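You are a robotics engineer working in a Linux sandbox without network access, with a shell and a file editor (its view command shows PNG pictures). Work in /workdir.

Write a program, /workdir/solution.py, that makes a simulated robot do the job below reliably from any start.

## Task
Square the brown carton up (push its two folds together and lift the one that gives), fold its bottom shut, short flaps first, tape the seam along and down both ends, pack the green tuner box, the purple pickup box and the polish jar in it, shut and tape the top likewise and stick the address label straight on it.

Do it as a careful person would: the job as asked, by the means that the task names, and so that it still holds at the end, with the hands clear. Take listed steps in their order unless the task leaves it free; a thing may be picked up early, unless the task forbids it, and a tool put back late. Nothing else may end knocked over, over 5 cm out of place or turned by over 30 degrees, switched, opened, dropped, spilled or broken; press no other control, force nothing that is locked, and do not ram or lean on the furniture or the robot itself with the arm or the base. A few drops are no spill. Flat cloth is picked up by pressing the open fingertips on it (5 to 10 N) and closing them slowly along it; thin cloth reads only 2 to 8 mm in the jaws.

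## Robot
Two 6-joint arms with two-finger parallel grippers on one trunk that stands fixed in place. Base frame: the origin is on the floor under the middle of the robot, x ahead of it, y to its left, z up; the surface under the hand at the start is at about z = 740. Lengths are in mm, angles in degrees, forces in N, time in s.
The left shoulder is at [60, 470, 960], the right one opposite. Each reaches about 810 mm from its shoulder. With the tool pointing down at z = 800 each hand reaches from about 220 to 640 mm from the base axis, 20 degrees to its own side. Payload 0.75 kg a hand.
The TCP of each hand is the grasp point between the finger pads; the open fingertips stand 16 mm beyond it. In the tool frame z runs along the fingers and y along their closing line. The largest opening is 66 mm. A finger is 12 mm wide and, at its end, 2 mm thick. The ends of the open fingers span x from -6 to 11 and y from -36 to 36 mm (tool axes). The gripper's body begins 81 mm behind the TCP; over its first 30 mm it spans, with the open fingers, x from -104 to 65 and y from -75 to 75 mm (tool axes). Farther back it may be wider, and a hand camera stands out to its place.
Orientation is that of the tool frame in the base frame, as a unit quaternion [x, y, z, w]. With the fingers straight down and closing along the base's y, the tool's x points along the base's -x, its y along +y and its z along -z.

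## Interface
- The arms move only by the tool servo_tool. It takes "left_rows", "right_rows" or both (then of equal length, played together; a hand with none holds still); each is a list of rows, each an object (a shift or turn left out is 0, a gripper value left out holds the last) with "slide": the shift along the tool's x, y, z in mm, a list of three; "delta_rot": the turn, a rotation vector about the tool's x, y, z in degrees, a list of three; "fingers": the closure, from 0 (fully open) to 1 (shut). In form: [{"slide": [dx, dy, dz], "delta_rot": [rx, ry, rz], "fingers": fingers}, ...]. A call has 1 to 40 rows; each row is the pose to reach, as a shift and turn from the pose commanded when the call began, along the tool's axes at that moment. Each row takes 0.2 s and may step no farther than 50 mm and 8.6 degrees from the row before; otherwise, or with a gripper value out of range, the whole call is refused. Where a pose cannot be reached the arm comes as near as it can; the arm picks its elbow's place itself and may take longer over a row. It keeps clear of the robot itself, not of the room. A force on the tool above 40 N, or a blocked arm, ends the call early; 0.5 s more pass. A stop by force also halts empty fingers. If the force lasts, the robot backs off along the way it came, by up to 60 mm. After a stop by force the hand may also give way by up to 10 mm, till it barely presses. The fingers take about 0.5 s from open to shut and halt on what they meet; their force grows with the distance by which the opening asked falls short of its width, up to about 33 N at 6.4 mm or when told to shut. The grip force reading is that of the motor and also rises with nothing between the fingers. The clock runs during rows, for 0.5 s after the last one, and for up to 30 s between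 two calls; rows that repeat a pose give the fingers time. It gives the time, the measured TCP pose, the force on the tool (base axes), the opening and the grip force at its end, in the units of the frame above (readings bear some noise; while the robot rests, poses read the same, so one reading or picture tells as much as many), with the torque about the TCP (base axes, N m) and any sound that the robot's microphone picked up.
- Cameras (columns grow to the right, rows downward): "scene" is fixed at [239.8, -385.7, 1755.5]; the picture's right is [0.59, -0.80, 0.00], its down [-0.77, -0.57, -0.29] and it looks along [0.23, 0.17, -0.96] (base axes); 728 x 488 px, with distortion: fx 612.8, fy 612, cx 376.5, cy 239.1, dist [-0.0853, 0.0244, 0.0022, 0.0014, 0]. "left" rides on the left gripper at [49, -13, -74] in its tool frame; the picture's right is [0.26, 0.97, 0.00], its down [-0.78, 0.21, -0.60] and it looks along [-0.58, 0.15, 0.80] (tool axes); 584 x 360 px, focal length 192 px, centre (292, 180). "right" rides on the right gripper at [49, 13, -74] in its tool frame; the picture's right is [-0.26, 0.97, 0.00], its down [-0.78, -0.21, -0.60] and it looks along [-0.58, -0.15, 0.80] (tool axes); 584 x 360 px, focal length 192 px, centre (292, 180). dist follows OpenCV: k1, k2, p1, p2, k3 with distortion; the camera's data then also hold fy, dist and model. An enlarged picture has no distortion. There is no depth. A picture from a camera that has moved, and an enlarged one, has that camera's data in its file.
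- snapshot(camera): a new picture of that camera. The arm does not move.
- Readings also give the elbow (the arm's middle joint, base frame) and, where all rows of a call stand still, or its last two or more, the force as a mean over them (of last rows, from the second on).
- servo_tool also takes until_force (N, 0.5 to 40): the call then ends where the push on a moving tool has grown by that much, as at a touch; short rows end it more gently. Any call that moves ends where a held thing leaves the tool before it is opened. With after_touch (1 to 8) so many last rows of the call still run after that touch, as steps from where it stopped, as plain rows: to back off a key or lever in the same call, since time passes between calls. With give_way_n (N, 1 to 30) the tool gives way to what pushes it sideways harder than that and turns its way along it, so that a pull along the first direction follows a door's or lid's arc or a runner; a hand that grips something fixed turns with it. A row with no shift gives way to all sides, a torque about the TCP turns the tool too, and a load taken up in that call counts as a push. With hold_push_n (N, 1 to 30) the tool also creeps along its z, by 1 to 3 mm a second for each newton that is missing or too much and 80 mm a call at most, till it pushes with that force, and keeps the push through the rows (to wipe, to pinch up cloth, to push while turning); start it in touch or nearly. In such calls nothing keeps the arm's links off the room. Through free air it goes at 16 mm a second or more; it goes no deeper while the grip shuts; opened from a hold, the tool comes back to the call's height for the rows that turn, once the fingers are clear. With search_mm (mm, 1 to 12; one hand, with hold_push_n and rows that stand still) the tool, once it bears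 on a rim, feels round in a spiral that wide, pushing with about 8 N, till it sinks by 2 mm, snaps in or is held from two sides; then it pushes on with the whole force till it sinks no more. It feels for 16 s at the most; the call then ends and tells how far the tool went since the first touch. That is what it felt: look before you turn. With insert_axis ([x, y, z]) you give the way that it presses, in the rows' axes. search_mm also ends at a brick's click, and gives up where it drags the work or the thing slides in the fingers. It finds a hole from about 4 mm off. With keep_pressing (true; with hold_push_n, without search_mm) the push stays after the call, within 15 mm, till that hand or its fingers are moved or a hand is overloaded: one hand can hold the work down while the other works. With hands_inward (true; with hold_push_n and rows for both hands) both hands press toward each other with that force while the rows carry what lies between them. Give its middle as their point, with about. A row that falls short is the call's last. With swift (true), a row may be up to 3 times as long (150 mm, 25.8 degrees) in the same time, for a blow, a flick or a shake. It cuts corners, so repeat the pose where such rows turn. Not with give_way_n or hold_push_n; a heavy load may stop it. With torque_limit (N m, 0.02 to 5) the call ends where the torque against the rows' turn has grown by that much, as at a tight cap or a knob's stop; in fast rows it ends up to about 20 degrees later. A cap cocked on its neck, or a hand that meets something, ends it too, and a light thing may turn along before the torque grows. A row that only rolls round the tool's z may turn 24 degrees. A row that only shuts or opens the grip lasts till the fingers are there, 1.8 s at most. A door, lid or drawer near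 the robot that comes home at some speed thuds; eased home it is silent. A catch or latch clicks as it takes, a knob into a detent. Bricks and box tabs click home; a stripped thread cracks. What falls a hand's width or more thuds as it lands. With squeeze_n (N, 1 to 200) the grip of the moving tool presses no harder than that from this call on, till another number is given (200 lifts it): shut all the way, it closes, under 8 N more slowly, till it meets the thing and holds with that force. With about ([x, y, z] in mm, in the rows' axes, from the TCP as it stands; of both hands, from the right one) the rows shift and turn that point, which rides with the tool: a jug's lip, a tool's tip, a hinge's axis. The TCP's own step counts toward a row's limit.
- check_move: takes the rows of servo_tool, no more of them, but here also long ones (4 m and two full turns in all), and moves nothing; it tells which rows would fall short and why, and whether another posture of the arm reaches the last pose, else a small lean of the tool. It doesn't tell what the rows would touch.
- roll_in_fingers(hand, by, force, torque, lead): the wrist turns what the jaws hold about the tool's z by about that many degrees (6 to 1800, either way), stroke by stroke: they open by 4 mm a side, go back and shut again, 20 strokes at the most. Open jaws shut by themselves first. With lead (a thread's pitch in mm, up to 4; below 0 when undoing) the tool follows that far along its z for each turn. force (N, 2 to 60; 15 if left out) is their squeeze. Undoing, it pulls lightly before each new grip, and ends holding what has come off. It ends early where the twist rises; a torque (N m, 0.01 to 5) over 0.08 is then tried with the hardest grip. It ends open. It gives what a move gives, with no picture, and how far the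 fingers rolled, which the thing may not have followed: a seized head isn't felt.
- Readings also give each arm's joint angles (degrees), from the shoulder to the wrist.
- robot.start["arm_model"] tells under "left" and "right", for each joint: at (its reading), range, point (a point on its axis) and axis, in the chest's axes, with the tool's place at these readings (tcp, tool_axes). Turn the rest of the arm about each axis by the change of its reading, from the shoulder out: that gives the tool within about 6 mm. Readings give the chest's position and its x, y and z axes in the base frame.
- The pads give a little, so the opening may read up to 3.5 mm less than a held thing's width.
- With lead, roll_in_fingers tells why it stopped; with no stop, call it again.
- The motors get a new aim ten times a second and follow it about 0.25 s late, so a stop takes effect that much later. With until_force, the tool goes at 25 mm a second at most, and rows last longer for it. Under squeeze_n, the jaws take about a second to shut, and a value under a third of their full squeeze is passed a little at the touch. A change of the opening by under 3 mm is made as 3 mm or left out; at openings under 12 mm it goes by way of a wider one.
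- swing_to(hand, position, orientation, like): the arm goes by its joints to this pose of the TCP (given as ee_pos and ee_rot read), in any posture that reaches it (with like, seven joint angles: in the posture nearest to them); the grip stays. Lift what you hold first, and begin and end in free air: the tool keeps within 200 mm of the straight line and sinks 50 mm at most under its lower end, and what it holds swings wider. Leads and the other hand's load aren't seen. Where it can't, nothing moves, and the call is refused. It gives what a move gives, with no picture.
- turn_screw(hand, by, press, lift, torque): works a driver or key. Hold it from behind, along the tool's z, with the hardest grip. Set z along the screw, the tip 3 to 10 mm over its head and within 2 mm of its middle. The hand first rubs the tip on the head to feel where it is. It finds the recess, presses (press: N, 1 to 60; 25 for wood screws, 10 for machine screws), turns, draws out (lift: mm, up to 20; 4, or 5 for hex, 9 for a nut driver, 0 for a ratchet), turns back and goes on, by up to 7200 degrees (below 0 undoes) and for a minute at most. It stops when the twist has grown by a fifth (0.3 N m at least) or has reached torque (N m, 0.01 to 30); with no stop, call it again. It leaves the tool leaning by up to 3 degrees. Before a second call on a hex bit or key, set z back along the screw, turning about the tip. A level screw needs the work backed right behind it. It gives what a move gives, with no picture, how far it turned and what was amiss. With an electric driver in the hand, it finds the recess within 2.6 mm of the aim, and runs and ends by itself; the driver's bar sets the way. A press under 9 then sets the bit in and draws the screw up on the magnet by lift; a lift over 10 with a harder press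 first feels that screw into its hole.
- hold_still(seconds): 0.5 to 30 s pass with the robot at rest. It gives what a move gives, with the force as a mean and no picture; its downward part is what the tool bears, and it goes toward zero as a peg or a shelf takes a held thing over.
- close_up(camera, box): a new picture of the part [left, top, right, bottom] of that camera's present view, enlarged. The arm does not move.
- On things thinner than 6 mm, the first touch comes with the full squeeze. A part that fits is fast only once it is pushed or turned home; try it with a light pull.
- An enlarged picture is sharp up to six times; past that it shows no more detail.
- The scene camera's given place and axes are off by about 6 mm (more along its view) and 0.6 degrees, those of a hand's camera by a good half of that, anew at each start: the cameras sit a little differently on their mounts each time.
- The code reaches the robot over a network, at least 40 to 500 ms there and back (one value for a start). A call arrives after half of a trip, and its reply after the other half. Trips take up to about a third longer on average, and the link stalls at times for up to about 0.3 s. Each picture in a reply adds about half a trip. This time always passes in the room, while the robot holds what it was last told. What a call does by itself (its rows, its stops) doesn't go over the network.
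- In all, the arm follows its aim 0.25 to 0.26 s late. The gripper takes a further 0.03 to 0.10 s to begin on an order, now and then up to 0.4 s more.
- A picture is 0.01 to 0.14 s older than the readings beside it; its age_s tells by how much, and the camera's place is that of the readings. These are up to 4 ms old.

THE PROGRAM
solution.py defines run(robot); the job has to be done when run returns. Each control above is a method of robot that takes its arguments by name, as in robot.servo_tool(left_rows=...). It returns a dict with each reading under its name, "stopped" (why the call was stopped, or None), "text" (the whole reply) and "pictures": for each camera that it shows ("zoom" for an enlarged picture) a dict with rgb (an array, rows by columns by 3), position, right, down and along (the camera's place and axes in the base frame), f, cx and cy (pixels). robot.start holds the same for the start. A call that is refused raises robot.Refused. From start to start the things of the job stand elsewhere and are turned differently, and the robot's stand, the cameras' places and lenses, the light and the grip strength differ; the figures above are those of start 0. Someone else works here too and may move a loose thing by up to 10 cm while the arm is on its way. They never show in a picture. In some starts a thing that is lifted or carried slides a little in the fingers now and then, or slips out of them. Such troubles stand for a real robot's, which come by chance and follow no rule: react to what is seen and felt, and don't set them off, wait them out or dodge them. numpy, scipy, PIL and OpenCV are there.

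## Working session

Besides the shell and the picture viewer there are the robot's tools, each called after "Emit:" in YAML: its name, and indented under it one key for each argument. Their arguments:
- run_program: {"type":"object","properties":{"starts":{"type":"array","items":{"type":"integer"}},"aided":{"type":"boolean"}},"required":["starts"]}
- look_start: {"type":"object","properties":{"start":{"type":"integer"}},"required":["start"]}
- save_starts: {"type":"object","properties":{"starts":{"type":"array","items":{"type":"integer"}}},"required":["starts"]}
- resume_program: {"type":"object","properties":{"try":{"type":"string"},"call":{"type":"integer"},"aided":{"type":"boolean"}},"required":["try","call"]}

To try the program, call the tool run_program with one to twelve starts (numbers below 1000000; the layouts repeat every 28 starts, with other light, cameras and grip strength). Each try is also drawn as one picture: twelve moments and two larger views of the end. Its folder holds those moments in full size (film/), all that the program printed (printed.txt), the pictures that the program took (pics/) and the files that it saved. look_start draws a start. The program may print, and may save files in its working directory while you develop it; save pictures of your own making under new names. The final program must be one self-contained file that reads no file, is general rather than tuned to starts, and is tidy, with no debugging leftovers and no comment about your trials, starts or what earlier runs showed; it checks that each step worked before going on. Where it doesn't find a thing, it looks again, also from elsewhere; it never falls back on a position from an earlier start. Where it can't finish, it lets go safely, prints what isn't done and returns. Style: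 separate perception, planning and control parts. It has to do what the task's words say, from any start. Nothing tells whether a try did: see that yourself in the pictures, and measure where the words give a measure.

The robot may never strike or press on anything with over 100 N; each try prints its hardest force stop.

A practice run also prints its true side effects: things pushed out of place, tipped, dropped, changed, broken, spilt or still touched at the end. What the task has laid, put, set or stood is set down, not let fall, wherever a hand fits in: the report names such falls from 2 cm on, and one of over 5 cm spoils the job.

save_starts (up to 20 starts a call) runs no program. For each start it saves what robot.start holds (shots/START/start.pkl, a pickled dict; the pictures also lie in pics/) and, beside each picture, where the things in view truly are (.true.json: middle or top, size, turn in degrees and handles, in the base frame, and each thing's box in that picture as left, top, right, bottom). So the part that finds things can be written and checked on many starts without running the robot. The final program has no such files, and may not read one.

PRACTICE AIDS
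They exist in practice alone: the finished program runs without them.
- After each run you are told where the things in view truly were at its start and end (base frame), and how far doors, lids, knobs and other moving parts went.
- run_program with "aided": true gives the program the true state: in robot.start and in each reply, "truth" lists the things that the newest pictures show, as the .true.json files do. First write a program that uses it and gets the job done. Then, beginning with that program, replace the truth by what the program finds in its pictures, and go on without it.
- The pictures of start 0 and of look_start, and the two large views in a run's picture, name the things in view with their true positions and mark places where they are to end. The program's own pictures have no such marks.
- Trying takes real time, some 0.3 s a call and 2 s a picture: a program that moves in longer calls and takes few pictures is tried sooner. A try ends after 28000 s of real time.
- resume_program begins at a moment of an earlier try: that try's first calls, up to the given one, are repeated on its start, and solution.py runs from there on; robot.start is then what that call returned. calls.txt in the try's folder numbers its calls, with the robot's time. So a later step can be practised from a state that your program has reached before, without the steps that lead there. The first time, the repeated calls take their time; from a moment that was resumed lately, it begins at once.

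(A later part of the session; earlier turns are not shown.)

Emit:
run_program:
  starts: [6,17,21,22,23,24,25,27,26,56]
  aided: true

```text
start 6: the program ran to its end; ended at 1538 s after 757 calls; force stops 0; side effects: none; picture: runs/097_start6/film.png
truly, at the start (base frame, mm): green tuner box middle [362.0, 56.0, 757.0], turned -145.0 degrees; brown carton inside top [440.0, -174.0, 828.0], turned -107.0 degrees; purple pickup box middle [480.0, 245.0, 759.0], turned -129.0 degrees; polish jar middle [350.0, 220.0, 761.0], turned -36.0 degrees; address label middle [542.0, 64.0, 815.0], turned -85.0 degrees; brown carton front bottom flap middle [393.0, -160.0, 742.0], turned to 0.0 degrees (shut 90.0, open 0.0); brown carton left bottom flap middle [406.0, -127.0, 749.0], turned to 0.0 degrees (shut 90.0, open 0.0); brown carton back bottom flap middle [344.0, -323.0, 752.0], turned to 0.0 degrees (shut 90.0, open 0.0); brown carton left wall middle [493.0, -153.0, 749.0], turned to 2.0 degrees (shut 90.0, open 0.0); brown carton back wall middle [434.0, -350.0, 752.0], turned to 178.0 degrees (shut 90.0, open 0.0); label feeder middle [602.0, 68.0, 777.0], turned -85.0 degrees; brown carton front top flap middle [573.0, -214.0, 742.0], turned to 0.0 degrees (shut 90.0, open 0.0); brown carton left top flap middle [579.0, -179.0, 749.0], turned to 0.0 degrees (shut 90.0, open 0.0); brown carton back top flap middle [524.0, -376.0, 752.0], turned to 0.0 degrees (shut 90.0, open 0.0)
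truly, at the end (base frame, mm): brown carton middle [502.0, -164.0, 792.0], turned -56.0 degrees; address label middle [455.0, -178.0, 846.0], turned -146.0 degrees; brown carton left top flap middle [384.0, -147.0, 839.0], turned to 89.9 degrees (shut 90.0, open 0.0); brown carton right top flap middle [474.0, -276.0, 839.0], turned to 89.9 degrees (shut 90.0, open 0.0); brown carton left wall middle [360.0, -110.0, 792.0], turned to 91.4 degrees (shut 90.0, open 0.0); brown carton back top flap middle [391.0, -234.0, 843.0], turned to 89.9 degrees (shut 90.0, open 0.0); brown carton front top flap middle [466.0, -189.0, 843.0], turned to 90.2 degrees (shut 90.0, open 0.0); brown carton right wall middle [497.0, -312.0, 792.0], turned to 91.4 degrees (shut 90.0, open 0.0); label feeder middle [602.0, 68.0, 777.0], turned -85.0 degrees; brown carton back wall middle [356.0, -258.0, 792.0], turned to 88.6 degrees (shut 90.0, open 0.0); red tape gun middle [606.0, -559.0, 769.0], turned 5.0 degrees
truly, parts that move: brown carton front bottom flap turns from 90 (shut) to 0 (open) degrees: 0 at the start, -0.1 to 90.3 on the way, 90 at the end; brown carton left bottom flap turns from 90 (shut) to 0 (open) degrees: 0 at the start, -0.2 to 113 on the way, 89.7 at the end; brown carton back bottom flap turns from 90 (shut) to 0 (open) degrees: 0 at the start, -1.2 to 90.3 on the way, 90 at the end; brown carton left wall turns from 90 (shut) to 0 (open) degrees: 2 at the start, 2 to 135 on the way, 91.4 at the end; brown carton back wall turns from 90 (shut) to 0 (open) degrees: 178 at the start, 45 to 178 on the way, 88.6 at the end; brown carton front top flap turns from 90 (shut) to 0 (open) degrees: 0 at the start, -0.9 to 90.3 on the way, 90.2 at the end; brown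 carton left top flap turns from 90 (shut) to 0 (open) degrees: 0 at the start, 0 to 102.5 on the way, 89.9 at the end; brown carton back top flap turns from 90 (shut) to 0 (open) degrees: 0 at the start, -1.8 to 90.3 on the way, 89.9 at the end

start 17: the program ran to its end; ended at 1260 s after 616 calls; force stops 0; side effects: none; picture: runs/097_start17/film.png
truly, at the start (base frame, mm): brown carton middle [484.0, -185.0, 742.0], turned -91.0 degrees; green tuner box middle [493.0, 34.0, 757.0], turned -144.0 degrees; brown carton inside top [440.0, -184.0, 828.0], turned -91.0 degrees; purple pickup box middle [368.0, 47.0, 759.0], turned 74.0 degrees; polish jar middle [376.0, 154.0, 761.0], turned -52.0 degrees; address label middle [585.0, 106.0, 815.0], turned -91.0 degrees; brown carton front bottom flap middle [391.0, -183.0, 742.0], turned to 0.0 degrees (shut 90.0, open 0.0); brown carton left bottom flap middle [395.0, -148.0, 749.0], turned to 0.0 degrees (shut 90.0, open 0.0); brown carton left wall middle [485.0, -149.0, 749.0], turned to 2.0 degrees (shut 90.0, open 0.0); brown carton back bottom flap middle [387.0, -353.0, 752.0], turned to 0.0 degrees (shut 90.0, open 0.0); brown carton back wall middle [481.0, -354.0, 752.0], turned to 178.0 degrees (shut 90.0, open 0.0); brown carton right bottom flap middle [391.0, -388.0, 745.0], turned to -0.0 degrees (shut 90.0, open 0.0); brown carton left top flap middle [575.0, -151.0, 749.0], turned to 0.0 degrees (shut 90.0, open 0.0); brown carton front top flap middle [578.0, -186.0, 742.0], turned to 0.0 degrees (shut 90.0, open 0.0); brown carton right wall middle [480.0, -390.0, 745.0], turned to 2.0 degrees (shut 90.0, open 0.0); brown carton back top flap middle [575.0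, -356.0, 752.0], turned to 0.0 degrees (shut 90.0, open 0.0)
truly, at the end (base frame, mm): brown carton middle [508.0, -156.0, 792.0], turned -55.0 degrees; address label middle [463.0, -170.0, 845.0], turned -148.0 degrees; brown carton left top flap middle [391.0, -142.0, 839.0], turned to 89.9 degrees (shut 90.0, open 0.0); brown carton right top flap middle [482.0, -271.0, 839.0], turned to 89.9 degrees (shut 90.0, open 0.0); brown carton left wall middle [366.0, -107.0, 792.0], turned to 89.8 degrees (shut 90.0, open 0.0); brown carton back top flap middle [401.0, -232.0, 843.0], turned to 90.0 degrees (shut 90.0, open 0.0); brown carton front top flap middle [472.0, -181.0, 843.0], turned to 90.2 degrees (shut 90.0, open 0.0); red tape gun middle [499.0, -604.0, 769.0], turned 4.0 degrees; brown carton right wall middle [507.0, -306.0, 792.0], turned to 89.8 degrees (shut 90.0, open 0.0); brown carton back wall middle [366.0, -256.0, 792.0], turned to 90.2 degrees (shut 90.0, open 0.0); label feeder middle [645.0, 105.0, 777.0], turned -91.0 degrees; brown carton back bottom flap middle [401.0, -232.0, 742.0], turned to 90.0 degrees (shut 90.0, open 0.0)
truly, parts that move: brown carton front bottom flap turns from 90 (shut) to 0 (open) degrees: 0 at the start, -1.5 to 90.3 on the way, 90 at the end; brown carton left bottom flap turns from 90 (shut) to 0 (open) degrees: 0 at the start, -0.6 to 113.7 on the way, 89.7 at the end; brown carton left wall turns from 90 (shut) to 0 (open) degrees: 2 at the start, 2 to 135 on the way, 89.8 at the end; brown carton back bottom flap turns from 90 (shut) to 0 (open) degrees: 0 at the start, -1 to 90.3 on the way, 90 at the end; brown carton back wall turns from 90 (shut) to 0 (open) degrees: 178 at the start, 45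 to 178 on the way, 90.2 at the end; brown carton right bottom flap turns from 90 (shut) to 0 (open) degrees: -0 at the start, -1.3 to 114.7 on the way, 89.7 at the end; brown carton left top flap turns from 90 (shut) to 0 (open) degrees: 0 at the start, 0 to 102.5 on the way, 89.9 at the end; brown carton front top flap turns from 90 (shut) to 0 (open) degrees: 0 at the start, -1.6 to 90.3 on the way, 90.2 at the end

start 21: the program ran to its end; ended at 1118 s after 635 calls; force stops 0; side effects: none; picture: runs/097_start21/film.png
truly, at the start (base frame, mm): brown carton middle [484.0, -165.0, 742.0], turned -70.0 degrees; green tuner box middle [520.0, 271.0, 757.0], turned -155.0 degrees; brown carton inside top [442.0, -181.0, 828.0], turned -70.0 degrees; purple pickup box middle [496.0, 108.0, 759.0], turned 64.0 degrees; polish jar middle [405.0, 271.0, 761.0], turned -81.0 degrees; address label middle [583.0, 112.0, 815.0], turned -75.0 degrees; brown carton left bottom flap middle [387.0, -163.0, 749.0], turned to 0.0 degrees (shut 90.0, open 0.0); brown carton front bottom flap middle [396.0, -197.0, 742.0], turned to 0.0 degrees (shut 90.0, open 0.0); brown carton left wall middle [472.0, -132.0, 749.0], turned to 2.0 degrees (shut 90.0, open 0.0); brown carton left top flap middle [557.0, -102.0, 749.0], turned to 0.0 degrees (shut 90.0, open 0.0); brown carton front top flap middle [572.0, -134.0, 742.0], turned to 0.0 degrees (shut 90.0, open 0.0); brown carton back bottom flap middle [453.0, -357.0, 752.0], turned to 0.0 degrees (shut 90.0, open 0.0); brown carton back wall middle [541.0, -325.0, 752.0], turned to 178.0 degrees (shut 90.0, open 0.0); label feeder middle [641.0, 128.0, 777.0], turned -75.0 degrees; brown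 carton right bottom flap middle [468.0, -389.0, 745.0], turned to -0.0 degrees (shut 90.0, open 0.0); brown carton right wall middle [553.0, -359.0, 745.0], turned to 2.0 degrees (shut 90.0, open 0.0)
truly, at the end (base frame, mm): brown carton middle [500.0, -162.0, 792.0], turned -54.0 degrees; address label middle [453.0, -176.0, 845.0], turned -146.0 degrees; brown carton left top flap middle [381.0, -147.0, 839.0], turned to 90.0 degrees (shut 90.0, open 0.0); brown carton right top flap middle [475.0, -273.0, 839.0], turned to 90.0 degrees (shut 90.0, open 0.0); brown carton left wall middle [357.0, -111.0, 792.0], turned to 91.9 degrees (shut 90.0, open 0.0); brown carton back top flap middle [391.0, -233.0, 843.0], turned to 90.0 degrees (shut 90.0, open 0.0); brown carton front top flap middle [465.0, -187.0, 843.0], turned to 90.2 degrees (shut 90.0, open 0.0); brown carton right wall middle [499.0, -309.0, 792.0], turned to 91.9 degrees (shut 90.0, open 0.0); brown carton back wall middle [355.0, -258.0, 792.0], turned to 88.1 degrees (shut 90.0, open 0.0); label feeder middle [641.0, 128.0, 777.0], turned -75.0 degrees; red tape gun middle [601.0, -532.0, 769.0], turned -26.0 degrees; brown carton right bottom flap middle [475.0, -273.0, 745.0], turned to 89.7 degrees (shut 90.0, open 0.0); brown carton back bottom flap middle [391.0, -233.0, 742.0], turned to 90.0 degrees (shut 90.0, open 0.0)
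truly, parts that move: brown carton left bottom flap turns from 90 (shut) to 0 (open) degrees: 0 at the start, -1.2 to 116.1 on the way, 89.7 at the end; brown carton front bottom flap turns from 90 (shut) to 0 (open) degrees: 0 at the start, -3 to 90.3 on the way, 90 at the end; brown carton left wall turns from 90 (shut) to 0 (open) degrees: 2 at the start, 2 to 135 on the way, 91.9 at the end; brown carton left top flap turns from 90 (shut) to 0 (open) degrees: 0 at the start, -6.4 to 102.5 on the way, 90 at the end; brown carton front top flap turns from 90 (shut) to 0 (open) degrees: 0 at the start, -1.7 to 90.3 on the way, 90.2 at the end; brown carton back bottom flap turns from 90 (shut) to 0 (open) degrees: 0 at the start, -1.7 to 90.3 on the way, 90 at the end; brown carton back wall turns from 90 (shut) to 0 (open) degrees: 178 at the start, 45 to 178 on the way, 88.1 at the end; brown carton right bottom flap turns from 90 (shut) to 0 (open) degrees: -0 at the start, -0.8 to 113.6 on the way, 89.7 at the end

start 22: the program ran to its end; ended at 550 s after 274 calls; force stops 0; side effects: pc pickup is still touched; pc tuners is still touched; pc polish is still touched; picture: runs/097_start22/film.png
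truly, at the start (base frame, mm): green tuner box middle [454.0, 132.0, 757.0], turned -8.0 degrees; brown carton inside top [459.0, -149.0, 828.0], turned -115.0 degrees; purple pickup box middle [413.0, 21.0, 759.0], turned -163.0 degrees; polish jar middle [437.0, 255.0, 761.0], turned -67.0 degrees; address label middle [611.0, 44.0, 815.0], turned -86.0 degrees; brown carton back bottom flap middle [343.0, -282.0, 752.0], turned to 0.0 degrees (shut 90.0, open 0.0); brown carton front bottom flap middle [415.0, -128.0, 742.0], turned to 0.0 degrees (shut 90.0, open 0.0); brown carton left bottom flap middle [433.0, -98.0, 749.0], turned to 0.0 degrees (shut 90.0, open 0.0); brown carton back wall middle [427.0, -322.0, 752.0], turned to 178.0 degrees (shut 90.0, open 0.0); brown carton left wall middle [515.0, -136.0, 749.0], turned to 2.0 degrees (shut 90.0, open 0.0); brown carton back top flap middle [512.0, -362.0, 752.0], turned to 0.0 degrees (shut 90.0, open 0.0); brown carton front top flap middle [585.0, -208.0, 742.0], turned to 0.0 degrees (shut 90.0, open 0.0); brown carton left top flap middle [596.0, -175.0, 749.0], turned to 0.0 degrees (shut 90.0, open 0.0)
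truly, at the end (base frame, mm): brown carton middle [514.0, -220.0, 742.0], turned -125.0 degrees; green tuner box middle [12.0, -85.0, 850.0], turned -179.0 degrees; brown carton inside top [477.0, -195.0, 828.0], turned -125.0 degrees; purple pickup box middle [10.0, 81.0, 852.0], turned -1.0 degrees; polish jar middle [14.0, -4.0, 854.0], turned -67.0 degrees; address label middle [613.0, 46.0, 815.0], turned -87.0 degrees; brown carton back top flap middle [507.0, -394.0, 832.0], turned to 0.0 degrees (shut 90.0, open 0.0); red tape gun middle [514.0, -539.0, 769.0], turned 9.0 degrees; brown carton back wall middle [430.0, -340.0, 832.0], turned to 149.4 degrees (shut 90.0, open 0.0); brown carton back bottom flap middle [353.0, -287.0, 831.0], turned to 1.2 degrees (shut 90.0, open 0.0); brown carton right bottom flap middle [329.0, -328.0, 785.0], turned to 0.0 degrees (shut 90.0, open 0.0); brown carton left bottom flap middle [468.0, -129.0, 789.0], turned to -0.9 degrees (shut 90.0, open 0.0); label feeder middle [673.0, 49.0, 777.0], turned -87.0 degrees
truly, parts that move: brown carton back bottom flap turns from 90 (shut) to 0 (open) degrees: 0 at the start, 0 to 1.2 on the way, 1.2 at the end; brown carton front bottom flap turns from 90 (shut) to 0 (open) degrees: 0 at the start, 0 to 0.2 on the way, 0.2 at the end; brown carton left bottom flap turns from 90 (shut) to 0 (open) degrees: 0 at the start, -1.2 to 0 on the way, -0.9 at the end; brown carton back wall turns from 90 (shut) to 0 (open) degrees: 178 at the start, 45 to 178 on the way, 149.4 at the end; brown carton left wall turns from 90 (shut) to 0 (open) degrees: 2 at the start, 2 to 135 on the way, 30.6 at the end; brown carton back top flap turns from 90 (shut) to 0 (open) degrees: 0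 at the start, 0 to 0 on the way, 0 at the end; brown carton front top flap turns from 90 (shut) to 0 (open) degrees: 0 at the start, 0 to 0.4 on the way, 0.4 at the end; brown carton left top flap turns from 90 (shut) to 0 (open) degrees: 0 at the start, 0 to 0 on the way, 0 at the end
FAILED stand_up Trouble('the carton could not be stood up')

start 23: the program ran to its end; ended at 1147 s after 622 calls; force stops 0; side effects: none; picture: runs/097_start23/film.png
truly, at the start (base frame, mm): brown carton middle [435.0, -151.0, 742.0], turned -84.0 degrees; green tuner box middle [439.0, 233.0, 757.0], turned 155.0 degrees; brown carton inside top [390.0, -155.0, 828.0], turned -84.0 degrees; purple pickup box middle [309.0, 180.0, 759.0], turned -63.0 degrees; polish jar middle [425.0, 61.0, 761.0], turned 28.0 degrees; address label middle [550.0, 112.0, 815.0], turned -63.0 degrees; brown carton left bottom flap middle [342.0, -125.0, 749.0], turned to 0.0 degrees (shut 90.0, open 0.0); brown carton front bottom flap middle [341.0, -160.0, 742.0], turned to 0.0 degrees (shut 90.0, open 0.0); brown carton left wall middle [431.0, -116.0, 749.0], turned to 2.0 degrees (shut 90.0, open 0.0); brown carton back bottom flap middle [359.0, -329.0, 752.0], turned to 0.0 degrees (shut 90.0, open 0.0); brown carton back wall middle [452.0, -320.0, 752.0], turned to 178.0 degrees (shut 90.0, open 0.0); brown carton left top flap middle [521.0, -107.0, 749.0], turned to 0.0 degrees (shut 90.0, open 0.0); brown carton front top flap middle [528.0, -141.0, 742.0], turned to 0.0 degrees (shut 90.0, open 0.0); brown carton right bottom flap middle [366.0, -364.0, 745.0], turned to -0.0 degrees (shut 90.0, open 0.0); brown carton back top flap middle [545.0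, -310.0, 752.0], turned to 0.0 degrees (shut 90.0, open 0.0); leaflet middle [766.0, -179.0, 873.0], turned -86.0 degrees
truly, at the end (base frame, mm): brown carton middle [505.0, -153.0, 792.0], turned -56.0 degrees; address label middle [461.0, -166.0, 845.0], turned -149.0 degrees; brown carton left top flap middle [388.0, -135.0, 839.0], turned to 90.0 degrees (shut 90.0, open 0.0); brown carton right top flap middle [476.0, -266.0, 839.0], turned to 90.0 degrees (shut 90.0, open 0.0); brown carton left wall middle [365.0, -99.0, 792.0], turned to 90.3 degrees (shut 90.0, open 0.0); red tape gun middle [513.0, -552.0, 769.0], turned 23.0 degrees; brown carton back top flap middle [395.0, -224.0, 843.0], turned to 90.0 degrees (shut 90.0, open 0.0); brown carton right wall middle [499.0, -302.0, 792.0], turned to 90.3 degrees (shut 90.0, open 0.0); brown carton front top flap middle [469.0, -177.0, 843.0], turned to 90.3 degrees (shut 90.0, open 0.0); brown carton back wall middle [359.0, -248.0, 792.0], turned to 89.7 degrees (shut 90.0, open 0.0); label feeder middle [603.0, 139.0, 777.0], turned -63.0 degrees; brown carton back bottom flap middle [395.0, -224.0, 742.0], turned to 90.0 degrees (shut 90.0, open 0.0)
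truly, parts that move: brown carton left bottom flap turns from 90 (shut) to 0 (open) degrees: 0 at the start, -0.5 to 112.7 on the way, 89.7 at the end; brown carton front bottom flap turns from 90 (shut) to 0 (open) degrees: 0 at the start, -2.3 to 90.3 on the way, 90 at the end; brown carton left wall turns from 90 (shut) to 0 (open) degrees: 2 at the start, 2 to 135 on the way, 90.3 at the end; brown carton back bottom flap turns from 90 (shut) to 0 (open) degrees: 0 at the start, -1.4 to 90.3 on the way, 90 at the end; brown carton back wall turns from 90 (shut) to 0 (open) degrees: 178 at the start, 45 to 178 on the way, 89.7 at the end; brown carton left top flap turns from 90 (shut) to 0 (open) degrees: 0 at the start, -1.5 to 102.5 on the way, 90 at the end; brown carton front top flap turns from 90 (shut) to 0 (open) degrees: 0 at the start, -0.8 to 90.3 on the way, 90.3 at the end; brown carton right bottom flap turns from 90 (shut) to 0 (open) degrees: -0 at the start, -1.6 to 107.5 on the way, 89.7 at the end

start 24: the program ran to its end; ended at 1021 s after 597 calls; force stops 0; side effects: none; picture: runs/097_start24/film.png
truly, at the start (base frame, mm): brown carton middle [363.0, -106.0, 742.0], turned -86.0 degrees; green tuner box middle [395.0, 141.0, 757.0], turned 151.0 degrees; brown carton inside top [319.0, -109.0, 828.0], turned -86.0 degrees; purple pickup box middle [437.0, 284.0, 759.0], turned -49.0 degrees; polish jar middle [292.0, 254.0, 761.0], turned 160.0 degrees; address label middle [544.0, 189.0, 815.0], turned -96.0 degrees; label feeder middle [604.0, 182.0, 777.0], turned -96.0 degrees; brown carton left bottom flap middle [271.0, -76.0, 749.0], turned to 0.0 degrees (shut 90.0, open 0.0); brown carton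 front bottom flap middle [270.0, -112.0, 742.0], turned to 0.0 degrees (shut 90.0, open 0.0); brown carton left wall middle [361.0, -70.0, 749.0], turned to 2.0 degrees (shut 90.0, open 0.0); brown carton left top flap middle [451.0, -64.0, 749.0], turned to 0.0 degrees (shut 90.0, open 0.0); brown carton back bottom flap middle [281.0, -281.0, 752.0], turned to 0.0 degrees (shut 90.0, open 0.0); brown carton front top flap middle [457.0, -99.0, 742.0], turned to 0.0 degrees (shut 90.0, open 0.0); brown carton back wall middle [375.0, -275.0, 752.0], turned to 178.0 degrees (shut 90.0, open 0.0); brown carton right bottom flap middle [287.0, -316.0, 745.0], turned to -0.0 degrees (shut 90.0, open 0.0); brown carton right wall middle [377.0, -310.0, 745.0], turned to 2.0 degrees (shut 90.0, open 0.0)
truly, at the end (base frame, mm): brown carton middle [498.0, -161.0, 792.0], turned -53.0 degrees; address label middle [464.0, -185.0, 845.0], turned -144.0 degrees; brown carton left top flap middle [379.0, -150.0, 839.0], turned to 89.9 degrees (shut 90.0, open 0.0); red tape gun middle [449.0, -461.0, 769.0], turned 14.0 degrees; brown carton right top flap middle [476.0, -274.0, 839.0], turned to 89.9 degrees (shut 90.0, open 0.0); brown carton left wall middle [353.0, -115.0, 792.0], turned to 91.3 degrees (shut 90.0, open 0.0); brown carton back top flap middle [392.0, -237.0, 843.0], turned to 90.1 degrees (shut 90.0, open 0.0); brown carton front top flap middle [463.0, -187.0, 843.0], turned to 90.2 degrees (shut 90.0, open 0.0); brown carton right wall middle [501.0, -309.0, 792.0], turned to 91.3 degrees (shut 90.0, open 0.0); brown carton back wall middle [357.0, -263.0, 792.0], turned to 88.7 degrees (shut 90.0, open 0.0); label feeder middle [604.0, 182.0,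 777.0], turned -96.0 degrees; brown carton right bottom flap middle [476.0, -274.0, 745.0], turned to 89.7 degrees (shut 90.0, open 0.0); brown carton back bottom flap middle [392.0, -237.0, 742.0], turned to 90.0 degrees (shut 90.0, open 0.0)
truly, parts that move: brown carton left bottom flap turns from 90 (shut) to 0 (open) degrees: 0 at the start, 0 to 111.1 on the way, 89.7 at the end; brown carton front bottom flap turns from 90 (shut) to 0 (open) degrees: 0 at the start, -0.6 to 90.3 on the way, 90 at the end; brown carton left wall turns from 90 (shut) to 0 (open) degrees: 2 at the start, 2 to 135 on the way, 91.3 at the end; brown carton left top flap turns from 90 (shut) to 0 (open) degrees: 0 at the start, 0 to 100.5 on the way, 89.9 at the end; brown carton back bottom flap turns from 90 (shut) to 0 (open) degrees: 0 at the start, -1.2 to 90.3 on the way, 90 at the end; brown carton front top flap turns from 90 (shut) to 0 (open) degrees: 0 at the start, -0.8 to 90.3 on the way, 90.2 at the end; brown carton back wall turns from 90 (shut) to 0 (open) degrees: 178 at the start, 45 to 178 on the way, 88.7 at the end; brown carton right bottom flap turns from 90 (shut) to 0 (open) degrees: -0 at the start, -1.9 to 113 on the way, 89.7 at the end

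start 25: the program ran to its end; ended at 1213 s after 605 calls; force stops 0; side effects: none; picture: runs/097_start25/film.png
truly, at the start (base frame, mm): green tuner box middle [443.0, 90.0, 757.0], turned -86.0 degrees; brown carton inside top [400.0, -115.0, 828.0], turned -90.0 degrees; purple pickup box middle [315.0, 140.0, 759.0], turned -128.0 degrees; polish jar middle [330.0, 276.0, 761.0], turned -111.0 degrees; address label middle [516.0, 125.0, 815.0], turned -90.0 degrees; brown carton front bottom flap middle [351.0, -115.0, 742.0], turned to 0.0 degrees (shut 90.0, open 0.0); brown carton back bottom flap middle [351.0, -285.0, 752.0], turned to 0.0 degrees (shut 90.0, open 0.0); brown carton left bottom flap middle [355.0, -80.0, 749.0], turned to 0.0 degrees (shut 90.0, open 0.0); brown carton back wall middle [445.0, -285.0, 752.0], turned to 178.0 degrees (shut 90.0, open 0.0); brown carton left wall middle [445.0, -80.0, 749.0], turned to 2.0 degrees (shut 90.0, open 0.0); brown carton right bottom flap middle [355.0, -320.0, 745.0], turned to -0.0 degrees (shut 90.0, open 0.0); brown carton right wall middle [445.0, -320.0, 745.0], turned to 2.0 degrees (shut 90.0, open 0.0); brown carton front top flap middle [539.0, -115.0, 742.0], turned to 0.0 degrees (shut 90.0, open 0.0); brown carton left top flap middle [535.0, -80.0, 749.0], turned to 0.0 degrees (shut 90.0, open 0.0); brown carton back top flap middle [539.0, -285.0, 752.0], turned to 0.0 degrees (shut 90.0, open 0.0); brown carton right top flap middle [535.0, -320.0, 745.0], turned to -0.0 degrees (shut 90.0, open 0.0)
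truly, at the end (base frame, mm): brown carton middle [517.0, -148.0, 792.0], turned -55.0 degrees; address label middle [471.0, -162.0, 845.0], turned -145.0 degrees; brown carton left top flap middle [401.0, -132.0, 839.0], turned to 90.0 degrees (shut 90.0, open 0.0); red tape gun middle [474.0, -547.0, 769.0], turned 10.0 degrees; brown carton left wall middle [376.0, -97.0, 792.0], turned to 89.9 degrees (shut 90.0, open 0.0); brown carton right top flap middle [490.0, -262.0, 839.0], turned to 90.0 degrees (shut 90.0, open 0.0); brown carton back top flap middle [409.0, -222.0, 843.0], turned to 90.0 degrees (shut 90.0, open 0.0); brown carton front top flap middle [481.0, -172.0, 843.0], turned to 90.2 degrees (shut 90.0, open 0.0); label feeder middle [576.0, 125.0, 777.0], turned -90.0 degrees; brown carton right wall middle [514.0, -297.0, 792.0], turned to 89.9 degrees (shut 90.0, open 0.0); brown carton back wall middle [374.0, -246.0, 792.0], turned to 90.1 degrees (shut 90.0, open 0.0); brown carton back bottom flap middle [409.0, -222.0, 742.0], turned to 90.0 degrees (shut 90.0, open 0.0)
truly, parts that move: brown carton front bottom flap turns from 90 (shut) to 0 (open) degrees: 0 at the start, -1.8 to 90.3 on the way, 90 at the end; brown carton back bottom flap turns from 90 (shut) to 0 (open) degrees: 0 at the start, -1.7 to 90.3 on the way, 90 at the end; brown carton left bottom flap turns from 90 (shut) to 0 (open) degrees: 0 at the start, 0 to 112.4 on the way, 89.7 at the end; brown carton back wall turns from 90 (shut) to 0 (open) degrees: 178 at the start, 45 to 178 on the way, 90.1 at the end; brown carton left wall turns from 90 (shut) to 0 (open) degrees: 2 at the start, 2 to 135 on the way, 89.9 at the end; brown carton right bottom flap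 turns from 90 (shut) to 0 (open) degrees: -0 at the start, -1.7 to 106.1 on the way, 89.7 at the end; brown carton right wall turns from 90 (shut) to 0 (open) degrees: 2 at the start, 2 to 135 on the way, 89.9 at the end; brown carton front top flap turns from 90 (shut) to 0 (open) degrees: 0 at the start, -2.2 to 90.3 on the way, 90.2 at the end

start 27: the program ran to its end; ended at 1249 s after 705 calls; force stops 1, the hardest at 40 N; side effects: none; picture: runs/097_start27/film.png
truly, at the start (base frame, mm): brown carton middle [479.0, -93.0, 742.0], turned -74.0 degrees; green tuner box middle [395.0, 132.0, 757.0], turned -89.0 degrees; brown carton inside top [436.0, -105.0, 828.0], turned -74.0 degrees; purple pickup box middle [302.0, 194.0, 759.0], turned -170.0 degrees; polish jar middle [410.0, 317.0, 761.0], turned -13.0 degrees; address label middle [472.0, 205.0, 815.0], turned -103.0 degrees; brown carton left bottom flap middle [383.0, -84.0, 749.0], turned to 0.0 degrees (shut 90.0, open 0.0); brown carton front bottom flap middle [388.0, -119.0, 742.0], turned to 0.0 degrees (shut 90.0, open 0.0); brown carton left wall middle [469.0, -59.0, 749.0], turned to 2.0 degrees (shut 90.0, open 0.0); label feeder middle [531.0, 192.0, 777.0], turned -103.0 degrees; brown carton back bottom flap middle [435.0, -282.0, 752.0], turned to 0.0 degrees (shut 90.0, open 0.0); brown carton left top flap middle [556.0, -35.0, 749.0], turned to 0.0 degrees (shut 90.0, open 0.0); brown carton front top flap middle [569.0, -68.0, 742.0], turned to 0.0 degrees (shut 90.0, open 0.0); brown carton back wall middle [525.0, -257.0, 752.0], turned to 178.0 degrees (shut 90.0, open 0.0); brown carton back top flap middle [615.0, -231.0, 752.0],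 turned to 0.0 degrees (shut 90.0, open 0.0)
truly, at the end (base frame, mm): brown carton middle [496.0, -158.0, 792.0], turned -55.0 degrees; address label middle [453.0, -173.0, 845.0], turned -146.0 degrees; brown carton left top flap middle [380.0, -144.0, 839.0], turned to 89.9 degrees (shut 90.0, open 0.0); brown carton right top flap middle [470.0, -274.0, 839.0], turned to 89.9 degrees (shut 90.0, open 0.0); brown carton left wall middle [355.0, -109.0, 792.0], turned to 89.1 degrees (shut 90.0, open 0.0); brown carton back top flap middle [390.0, -235.0, 843.0], turned to 90.0 degrees (shut 90.0, open 0.0); brown carton front top flap middle [460.0, -183.0, 843.0], turned to 90.2 degrees (shut 90.0, open 0.0); red tape gun middle [533.0, -481.0, 769.0], turned 18.0 degrees; label feeder middle [531.0, 192.0, 777.0], turned -103.0 degrees; brown carton right wall middle [495.0, -309.0, 792.0], turned to 89.1 degrees (shut 90.0, open 0.0); brown carton back wall middle [354.0, -260.0, 792.0], turned to 90.9 degrees (shut 90.0, open 0.0); brown carton back bottom flap middle [390.0, -235.0, 742.0], turned to 90.0 degrees (shut 90.0, open 0.0); brown carton front bottom flap middle [460.0, -183.0, 742.0], turned to 90.0 degrees (shut 90.0, open 0.0)
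truly, parts that move: brown carton left bottom flap turns from 90 (shut) to 0 (open) degrees: 0 at the start, -0.4 to 129.8 on the way, 89.7 at the end; brown carton front bottom flap turns from 90 (shut) to 0 (open) degrees: 0 at the start, -2.1 to 90.3 on the way, 90 at the end; brown carton left wall turns from 90 (shut) to 0 (open) degrees: 2 at the start, 2 to 135 on the way, 89.1 at the end; brown carton back bottom flap turns from 90 (shut) to 0 (open) degrees: 0 at the start, -1.9 to 90.3 on the way, 90 at the end; brown carton left top flap turns from 90 (shut) to 0 (open) degrees: 0 at the start, -1 to 102.5 on the way, 89.9 at the end; brown carton front top flap turns from 90 (shut) to 0 (open) degrees: 0 at the start, -1.4 to 90.3 on the way, 90.2 at the end; brown carton back wall turns from 90 (shut) to 0 (open) degrees: 178 at the start, 45 to 178 on the way, 90.9 at the end; brown carton back top flap turns from 90 (shut) to 0 (open) degrees: 0 at the start, -1.8 to 90.3 on the way, 90 at the end

start 26: the program ran to its end; ended at 1267 s after 644 calls; force stops 1, the hardest at 40 N; side effects: none; picture: runs/097_start26/film.png
truly, at the start (base frame, mm): brown carton middle [505.0, -252.0, 742.0], turned -103.0 degrees; green tuner box middle [521.0, -6.0, 757.0], turned -76.0 degrees; brown carton inside top [461.0, -242.0, 828.0], turned -103.0 degrees; purple pickup box middle [413.0, 16.0, 759.0], turned -91.0 degrees; polish jar middle [426.0, 180.0, 761.0], turned -40.0 degrees; address label middle [577.0, 8.0, 815.0], turned -87.0 degrees; brown carton left bottom flap middle [425.0, -197.0, 749.0], turned to 0.0 degrees (shut 90.0, open 0.0); brown carton front bottom flap middle [414.0, -230.0, 742.0],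 turned to 0.0 degrees (shut 90.0, open 0.0); brown carton left wall middle [513.0, -217.0, 749.0], turned to 2.0 degrees (shut 90.0, open 0.0); brown carton back bottom flap middle [375.0, -396.0, 752.0], turned to 0.0 degrees (shut 90.0, open 0.0); brown carton right bottom flap middle [371.0, -431.0, 745.0], turned to -0.0 degrees (shut 90.0, open 0.0); brown carton back wall middle [467.0, -417.0, 752.0], turned to 178.0 degrees (shut 90.0, open 0.0); brown carton left top flap middle [600.0, -238.0, 749.0], turned to 0.0 degrees (shut 90.0, open 0.0); label feeder middle [637.0, 11.0, 777.0], turned -87.0 degrees; brown carton front top flap middle [596.0, -273.0, 742.0], turned to 0.0 degrees (shut 90.0, open 0.0); brown carton back top flap middle [558.0, -438.0, 752.0], turned to 0.0 degrees (shut 90.0, open 0.0)
truly, at the end (base frame, mm): brown carton middle [503.0, -157.0, 792.0], turned -55.0 degrees; address label middle [453.0, -171.0, 845.0], turned -149.0 degrees; brown carton left top flap middle [384.0, -141.0, 839.0], turned to 90.0 degrees (shut 90.0, open 0.0); brown carton right top flap middle [476.0, -269.0, 839.0], turned to 90.0 degrees (shut 90.0, open 0.0); brown carton left wall middle [361.0, -105.0, 792.0], turned to 91.2 degrees (shut 90.0, open 0.0); brown carton back top flap middle [393.0, -229.0, 843.0], turned to 90.0 degrees (shut 90.0, open 0.0); brown carton front top flap middle [467.0, -182.0, 843.0], turned to 90.3 degrees (shut 90.0, open 0.0); brown carton right wall middle [499.0, -306.0, 792.0], turned to 91.2 degrees (shut 90.0, open 0.0); brown carton back wall middle [358.0, -253.0, 792.0], turned to 88.8 degrees (shut 90.0, open 0.0); red tape gun middle [503.0, -667.0, 769.0], turned 4.0 degrees; label feeder middle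 [637.0, 11.0, 777.0], turned -87.0 degrees; brown carton back bottom flap middle [393.0, -229.0, 742.0], turned to 90.0 degrees (shut 90.0, open 0.0); brown carton front bottom flap middle [467.0, -182.0, 742.0], turned to 90.0 degrees (shut 90.0, open 0.0)
truly, parts that move: brown carton left bottom flap turns from 90 (shut) to 0 (open) degrees: 0 at the start, -0.7 to 114.8 on the way, 89.7 at the end; brown carton front bottom flap turns from 90 (shut) to 0 (open) degrees: 0 at the start, -1.5 to 90.3 on the way, 90 at the end; brown carton left wall turns from 90 (shut) to 0 (open) degrees: 2 at the start, 2 to 135 on the way, 91.2 at the end; brown carton back bottom flap turns from 90 (shut) to 0 (open) degrees: 0 at the start, -1.3 to 90.3 on the way, 90 at the end; brown carton right bottom flap turns from 90 (shut) to 0 (open) degrees: -0 at the start, -0.7 to 108.7 on the way, 89.7 at the end; brown carton back wall turns from 90 (shut) to 0 (open) degrees: 178 at the start, 45 to 178 on the way, 88.8 at the end; brown carton left top flap turns from 90 (shut) to 0 (open) degrees: 0 at the start, 0 to 102.5 on the way, 90 at the end; brown carton front top flap turns from 90 (shut) to 0 (open) degrees: 0 at the start, -1.2 to 90.3 on the way, 90.3 at the end

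start 56: the program ran to its end; ended at 433 s after 251 calls; force stops 0; side effects: parts carton back bottom is still touched; parts carton front bottom is still touched; pc pickup is still touched; pc tuners is still touched; pc polish is still touched; picture: runs/097_start56/film.png
truly, at the start (base frame, mm): brown carton middle [441.0, -182.0, 742.0], turned -95.0 degrees; green tuner box middle [456.0, 71.0, 757.0], turned -52.0 degrees; brown carton inside top [396.0, -178.0, 828.0], turned -95.0 degrees; purple pickup box middle [313.0, 33.0, 759.0], turned 162.0 degrees; polish jar middle [379.0, 247.0, 761.0], turned -64.0 degrees; address label middle [569.0, 83.0, 815.0], turned -117.0 degrees; brown carton back wall middle [427.0, -351.0, 752.0], turned to 178.0 degrees (shut 90.0, open 0.0); brown carton back top flap middle [521.0, -359.0, 752.0], turned to 0.0 degrees (shut 90.0, open 0.0); brown carton back bottom flap middle [334.0, -344.0, 752.0], turned to 0.0 degrees (shut 90.0, open 0.0); brown carton front top flap middle [534.0, -190.0, 742.0], turned to 0.0 degrees (shut 90.0, open 0.0); brown carton right bottom flap middle [335.0, -379.0, 745.0], turned to -0.0 degrees (shut 90.0, open 0.0); brown carton left wall middle [444.0, -147.0, 749.0], turned to 2.0 degrees (shut 90.0, open 0.0); brown carton left top flap middle [533.0, -154.0, 749.0], turned to 0.0 degrees (shut 90.0, open 0.0); brown carton front bottom flap middle [347.0, -174.0, 742.0], turned to 0.0 degrees (shut 90.0, open 0.0); brown carton left bottom flap middle [354.0, -140.0, 749.0], turned to 0.0 degrees (shut 90.0, open 0.0); leaflet middle [756.0, -272.0, 873.0], turned -76.0 degrees
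truly, at the end (base frame, mm): brown carton middle [324.0, -259.0, 893.0], turned -57.0 degrees; green tuner box middle [8.0, 82.0, 850.0], turned 179.0 degrees; brown carton inside top [392.0, -205.0, 937.0], turned -57.0 degrees; purple pickup box middle [10.0, -82.0, 852.0], turned 0.0 degrees; polish jar middle [10.0, 0.0, 854.0], turned -64.0 degrees; address label middle [569.0, 83.0, 815.0], turned -117.0 degrees; brown carton left bottom flap middle [349.0, -137.0, 927.0], turned to 90.0 degrees (shut 90.0, open 0.0); brown carton left wall middle [329.0, -108.0, 874.0], turned to 91.6 degrees (shut 90.0, open 0.0); brown carton front bottom flap middle [355.0, -228.0, 943.0], turned to 90.3 degrees (shut 90.0, open 0.0); brown carton back bottom flap middle [425.0, -176.0, 942.0], turned to 90.3 degrees (shut 90.0, open 0.0); brown carton back wall middle [466.0, -159.0, 893.0], turned to 88.4 degrees (shut 90.0, open 0.0); brown carton left top flap middle [336.0, -119.0, 785.0], turned to -0.3 degrees (shut 90.0, open 0.0); brown carton right bottom flap middle [432.0, -269.0, 951.0], turned to 90.0 degrees (shut 90.0, open 0.0); brown carton front top flap middle [331.0, -271.0, 800.0], turned to -0.7 degrees (shut 90.0, open 0.0); brown carton back top flap middle [472.0, -172.0, 800.0], turned to 2.6 degrees (shut 90.0, open 0.0); brown carton right wall middle [461.0, -309.0, 911.0], turned to 91.6 degrees (shut 90.0, open 0.0)
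truly, parts that move: brown carton back wall turns from 90 (shut) to 0 (open) degrees: 178 at the start, 45 to 178 on the way, 88.4 at the end; brown carton back top flap turns from 90 (shut) to 0 (open) degrees: 0 at the start, -1.2 to 6.3 on the way, 2.6 at the end; brown carton back bottom flap turns from 90 (shut) to 0 (open) degrees: 0 at the start, -1.7 to 90.3 on the way, 90.3 at the end; brown carton front top flap turns from 90 (shut) to 0 (open) degrees: 0 at the start, -0.7 to 12.4 on the way, -0.7 at the end; brown carton right bottom flap turns from 90 (shut) to 0 (open) degrees: -0 at the start, -0.7 to 104.7 on the way, 90 at the end; brown carton left wall turns from 90 (shut) to 0 (open) degrees: 2 at the start, 2 to 135 on the way, 91.6 at the end; brown carton left top flap turns from 90 (shut) to 0 (open) degrees: 0 at the start, -0.3 to 0 on the way, -0.3 at the end; brown carton front bottom flap turns from 90 (shut) to 0 (open) degrees: 0 at the start, -1.2 to 90.3 on the way, 90.3 at the end
FAILED tape Trouble('the carton is not to be seen')
```

```bash
cd /workdir && python3 dev/sum.py 097; cat dev/sum.py
```

```text
start17 | T:TT | label -3 (seen -3 1.00) | folds 1 | bend w 4,4 | min see 0.63 | nearestx13
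start21 | T:TT | label -2 (seen -2 0.99) | folds 1 | bend w 4,4 | min see 0.57
start22 | T: | folds 1 | bend w  | min see 0.56 | FAILED stand_up #273 Trouble('the carton could not be stood up') stand_up:1981 < run:2630
start23 | T:TT | label -3 (seen -2 1.00) | folds 1 | bend w 4,4 | min see 0.73 | BLOCKEDx1
start24 | T:TT | label -1 (seen 1 0.97) | folds 1 | bend w 3,3 | min see 0.69
start25 | T:TT | label 0 (seen 1 1.00) | folds 1 | bend w 3,3 | min see 0.66
start26 | T:TT | label -4 (seen -2 1.00) | folds 1 | bend w 4,3 | min see 0.66 | stops: 186 (right hand): the force on the tool passed
start27 | T:FTT | label -1 (seen 0 1.00) | folds 1 | bend w 4,4 | min see 0.74 | locate #x3 | stops: 562 (left hand): the force on the tool passed 
start56 | T: | folds 1 | bend w 3 | min see 0.53 | FAILED tape #250 Trouble('the carton is not to be seen') see_carton:1845 < see:2660 < tape:2388 < run:2630
start6 | T:TFFF | label 0 (seen 0 1.00) | folds 1 | bend w 4,4 | min see 0.77 | BLOCKEDx1 | locate #x1
#!/usr/bin/env python3
"""sum.py RUN: one short report a start"""
import sys,glob,re
for d in sorted(glob.glob('/workdir/runs/%03d_*'%int(sys.argv[1]))):
    L=open(d+'/log.txt').read(); o=[]
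    o+=['T:'+''.join(x[0] for x in re.findall(r'TAPE (\w+)',L))]
    lab=re.findall(r'label #\d+ (\S+) (\S+) at \S+ \S+ .* (\S+) (\S+)\n',L); c=re.search(r'label done.*y(\S+) t',L)
    if c: o+=['label %s (seen %s %s)'%(round((float(lab[-1][2])-float(c[1])+45)%90-45),lab[-1][0].split(',')[-1],lab[-1][1])]
    o+=['folds %d'%L.count('[lift_fold]'),'bend w '+','.join(re.findall(r'\[bend_back\].* w (\d+)',L))]
    o+=['min see %s'%min(re.findall(r'see #\d+ (?:[\d.]+ )*([\d.]+) \d+,',L),default='-')]
    o+=[k+'x%d'%L.count(k) for k in('LOST','BLOCKED','thud','nearest','locate #') if k in L]
    o+=['stops: '+'; '.join(x[:4]+x[x.find('('):][:42] for x in re.findall(r'   !(.*)',L))] if '   !' in L else []
    o+=re.findall(r'FAILED.*',L)
    print(d.split('_')[-1],'|',' | '.join(o)[:420])
```

```bash
cd /workdir && grep -v "^plan" runs/097_start22/log.txt | cut -c1-170 | sed -n '/clear_table done/,$p' | head -70
```

```text
     ~ clear_table done #72 t=157 cpu 4: wall 2
   see #77 0.81 497,-173,-26,1,0,-1,-2,4 err -3,-5,-1,-1
   see #90 0.76 493,-157,-28,2,0,-1,-1,4 err -3,-5,-1,0
   see #95 0.81 494,-157,-28,1,0,-2,-3,6 err -2,-5,-1,-1
   see #109 0.77 488,-151,-26,2,0,-2,-3,5 err -3,-5,-1,0
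   see #114 0.80 489,-151,-26,1,1,-2,-3,6 err -2,-5,-1,-1
   see #127 0.77 487,-151,-26,2,1,-2,-3,5 err -2,-5,-1,0
   see #132 0.82 487,-151,-26,1,1,-3,-3,6 err -2,-5,-1,-1
   see #145 0.78 484,-145,-23,2,1,-3,-3,4 err -3,-4,-1,0
   see #150 0.69 0.69 0.69 484,-145,-23,3,1,-2,-2,5 err -3,-4,-1,1
[bend_corners] #191 t=388 | R 401,-279,924 lag 0,-1,0 F 8,5,0 w 66
     ~  C 468,-198,742 y-114.0 t0; wall 85
[lift_fold] #194 t=391 | L 432,91,1152 lag 0,-1,2 F -13,8,-10 w 0 | R 394,-300,991 lag -1,2,3 F 1,0,-8 w 66
     ~  C 468,-198,742 y-114.0 t0; wall 70
   see #200 0.71 464,-203,-25,71,0,0,1,0 err -4,-5,-1,0
     ~ square_up done #201 t=397 cpu 66: C 468,-198,742 y-114.0 t0; wall 70
   see #205 0.73 464,-203,-25,70,-1,1,1,0 err -4,-5,-1,0
   see #214 0.68 0.68 0.68 510,-225,-36,53,0,0,2,0 err -4,-5,-1,0
   see #219 0.56 0.56 0.56 510,-225,-36,53,0,0,2,-3 err -4,-5,-1,0
   see #228 0.77 510,-225,-36,31,1,1,2,-1 err -4,-5,-1,0
   see #233 0.67 0.67 0.67 510,-225,-36,31,1,1,2,-1 err -4,-5,-1,0
   note 234 right hand out of reach, approached as far as the arm can: row 15 (row 15: the arm would meet the robot's body; short by 4.0 mm and 0.0 degrees)
   note 237 right hand out of reach, approached as far as the arm can: row 3 (row 3: the arm would meet the robot's body; short by 8.0 mm and 0.0 degrees)
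   see #243 0.75 510,-224,-36,31,1,1,2,0 err -4,-4,-1,0
   see #248 0.67 0.67 0.67 511,-224,-36,30,2,1,1,0 err -3,-4,-1,0
   note 249 right hand out of reach, approached as far as the arm can: row 16 (row 16: the arm would meet the robot's body; short by 13.0 mm and 0.0 degrees)
   note 252 right hand out of reach, approached as far as the arm can: row 2 (row 2: the arm would meet the robot's body; short by 10.0 mm and 0.0 degrees)
   see #258 0.74 511,-225,-36,30,2,1,2,1 err -3,-5,-1,0
   see #263 0.67 0.67 0.67 511,-225,-36,30,2,1,1,1 err -3,-5,-1,0
   note 264 right hand out of reach, approached as far as the arm can: row 16 (row 16: the arm would meet the robot's body; short by 14.0 mm and 0.0 degrees)
   note 267 right hand out of reach, approached as far as the arm can: row 3 (row 3: the arm would meet the robot's body; short by 9.0 mm and 0.0 degrees)
   see #273 0.76 511,-225,-36,30,2,1,2,2 err -3,-5,-1,0
FAILED stand_up #273 Trouble('the carton could not be stood up') stand_up:1981 < run:2630
     ~ end C 514,-220,742 y-125.0 t0; wall -; Blrfb 0,0,-,1
[end] #274 t=549 | L 423,82,1132 lag 5,-1,-8 F 0,-1,0 w 0 | R 432,-558,1082 lag 1,0,0 F -10,7,-5 w 46
```

```bash
cd /workdir && cut -c1-170 runs/097_start56/log.txt | sed -n '/stand_up done/,$p' | head -70
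```

```text
     ~ stand_up done #154 t=300 cpu 1: C 329,-246,876 y-47.0 t90; wall 83; Blrfb 0,0,1,-1
plan find room to work (400 -200 30) 1.0
plan fold the back flap (90 45 180) 0.5
plan hold the short fla (-83 40 0 42 180) 0.1
plan fold the front fla (-97 -38 0 0) 0.4
plan press the back fla (-88 -68 180 -10) 0.9
plan fold the right fla (10 -15 0) 0.5
   see #159 0.91 399,-195,43,83,0,2,-1,-1 err -1,-1,0,0
   see #166 0.84 386,-199,35,78,1,3,0,-2 err 1,-1,0,1
[pull_square] #169 t=328 | L 430,-88,999 lag 4,3,-1 F 2,-6,0 w 3 | R 478,-298,988 lag 1,3,0 F -2,2,-1 w 2
     ~  C 319,-246,877 y-59.0 t90; wall 88; Blrfb 0,0,1,-1; Tlrfb 0,0,-,6
[fold_right] #173 t=337 | R 435,-222,1041 lag 1,1,2 F 1,0,-6 w 56
     ~  C 316,-236,876 y-60.0 t90; wall 87; Blrfb 0,49,1,0
plan hold the carton (-30 -45 180) 0.0
   see #178 0.81 394,-196,30,89,-3,-1,52,-1 err -1,-2,0,2
   follow #186 0.72 387,-193,31,87,-3,-1,52,-1 err -4,2,2,1
   press l 1,-3,1 8
   ease 1,-3,1 8
[fold_left] #193 t=366 | L 418,-81,925 lag 1,-3,1 F 0,0,9 w 40
     ~  C 314,-239,878 y-60.0 t90; wall 87; Blrfb 102,49,-1,-1
   ease 1,-3,2 8
   follow #200 0.49 387,-193,31,87,100,-1,52,-1 err -1,-2,1,-1
   press r 3,1,1 7
   follow #205 0.86 388,-188,30,88,100,-1,100,-1 err -1,0,0,0
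[pin_right] #205 t=376 | R 392,-284,918 lag 3,1,1 F 3,1,9 w 0
     ~  C 310,-229,876 y-60.0 t90; wall 87; Blrfb 110,104,-1,-1
   ease 4,-3,9 4
[bend_back] #209 t=382 | L 413,-78,932 lag 1,-2,2 F 1,-3,6 w 3
   follow #214 0.79 388,-192,32,89,92,0,92,50 err 0,-1,-1,1
[take_over] #216 t=390 | R 467,-246,969 lag 2,-1,-2 F 10,-1,-1 w 3
[hand_over] #217 t=394 | L 341,-26,1017 lag 1,0,3 F 2,0,-7 w 26 | R 465,-247,967 lag 3,-1,-4 F 1,1,0 w 3
     ~  C 309,-242,880 y-54.0 t90; wall 87; Blrfb 85,88,-1,52
   see #222 0.54 0.70 0.55 374,-199,31,92,92,2,92,50 err -8,-6,-5,4
   press r 1,1,-1 13
   press r 2,0,-2 13
   follow #231 0.73 390,-204,33,92,90,2,90,90 err 5,-7,-1,3
   press l 8,0,-9 22
[fold_long] #235 t=416 | L 332,-134,944 lag 8,0,-9 F 4,-13,36 w 48
     ~  C 320,-255,876 y-56.0 t90; wall 92; Blrfb 90,90,79,90; Tlrfb 0,0,-,1
     ~ close_flaps done #238 t=418 cpu 9: C 323,-259,893 y-57.0 t90; wall 91; Blrfb 90,90,90,90
   see #250 0.36 0.49 0.49 0.36 0.49 0.50 0.30 0.53 0.53 390,-204,33,92,90,90,90,90 err -7,5,0,0
FAILED tape #250 Trouble('the carton is not to be seen') see_carton:1845 < see:2660 < tape:2388 < run:2630
     ~ end C 324,-259,893 y-57.0 t90; wall 91; Blrfb 90,90,90,90; Tlrfb 0,-,0,2
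[end] #251 t=432 | L 333,-131,935 lag 7,-3,0 F -1,-1,27 w 48 | R 292,-299,1203 lag 0,0,1 F 1,1,-4 w 0
```

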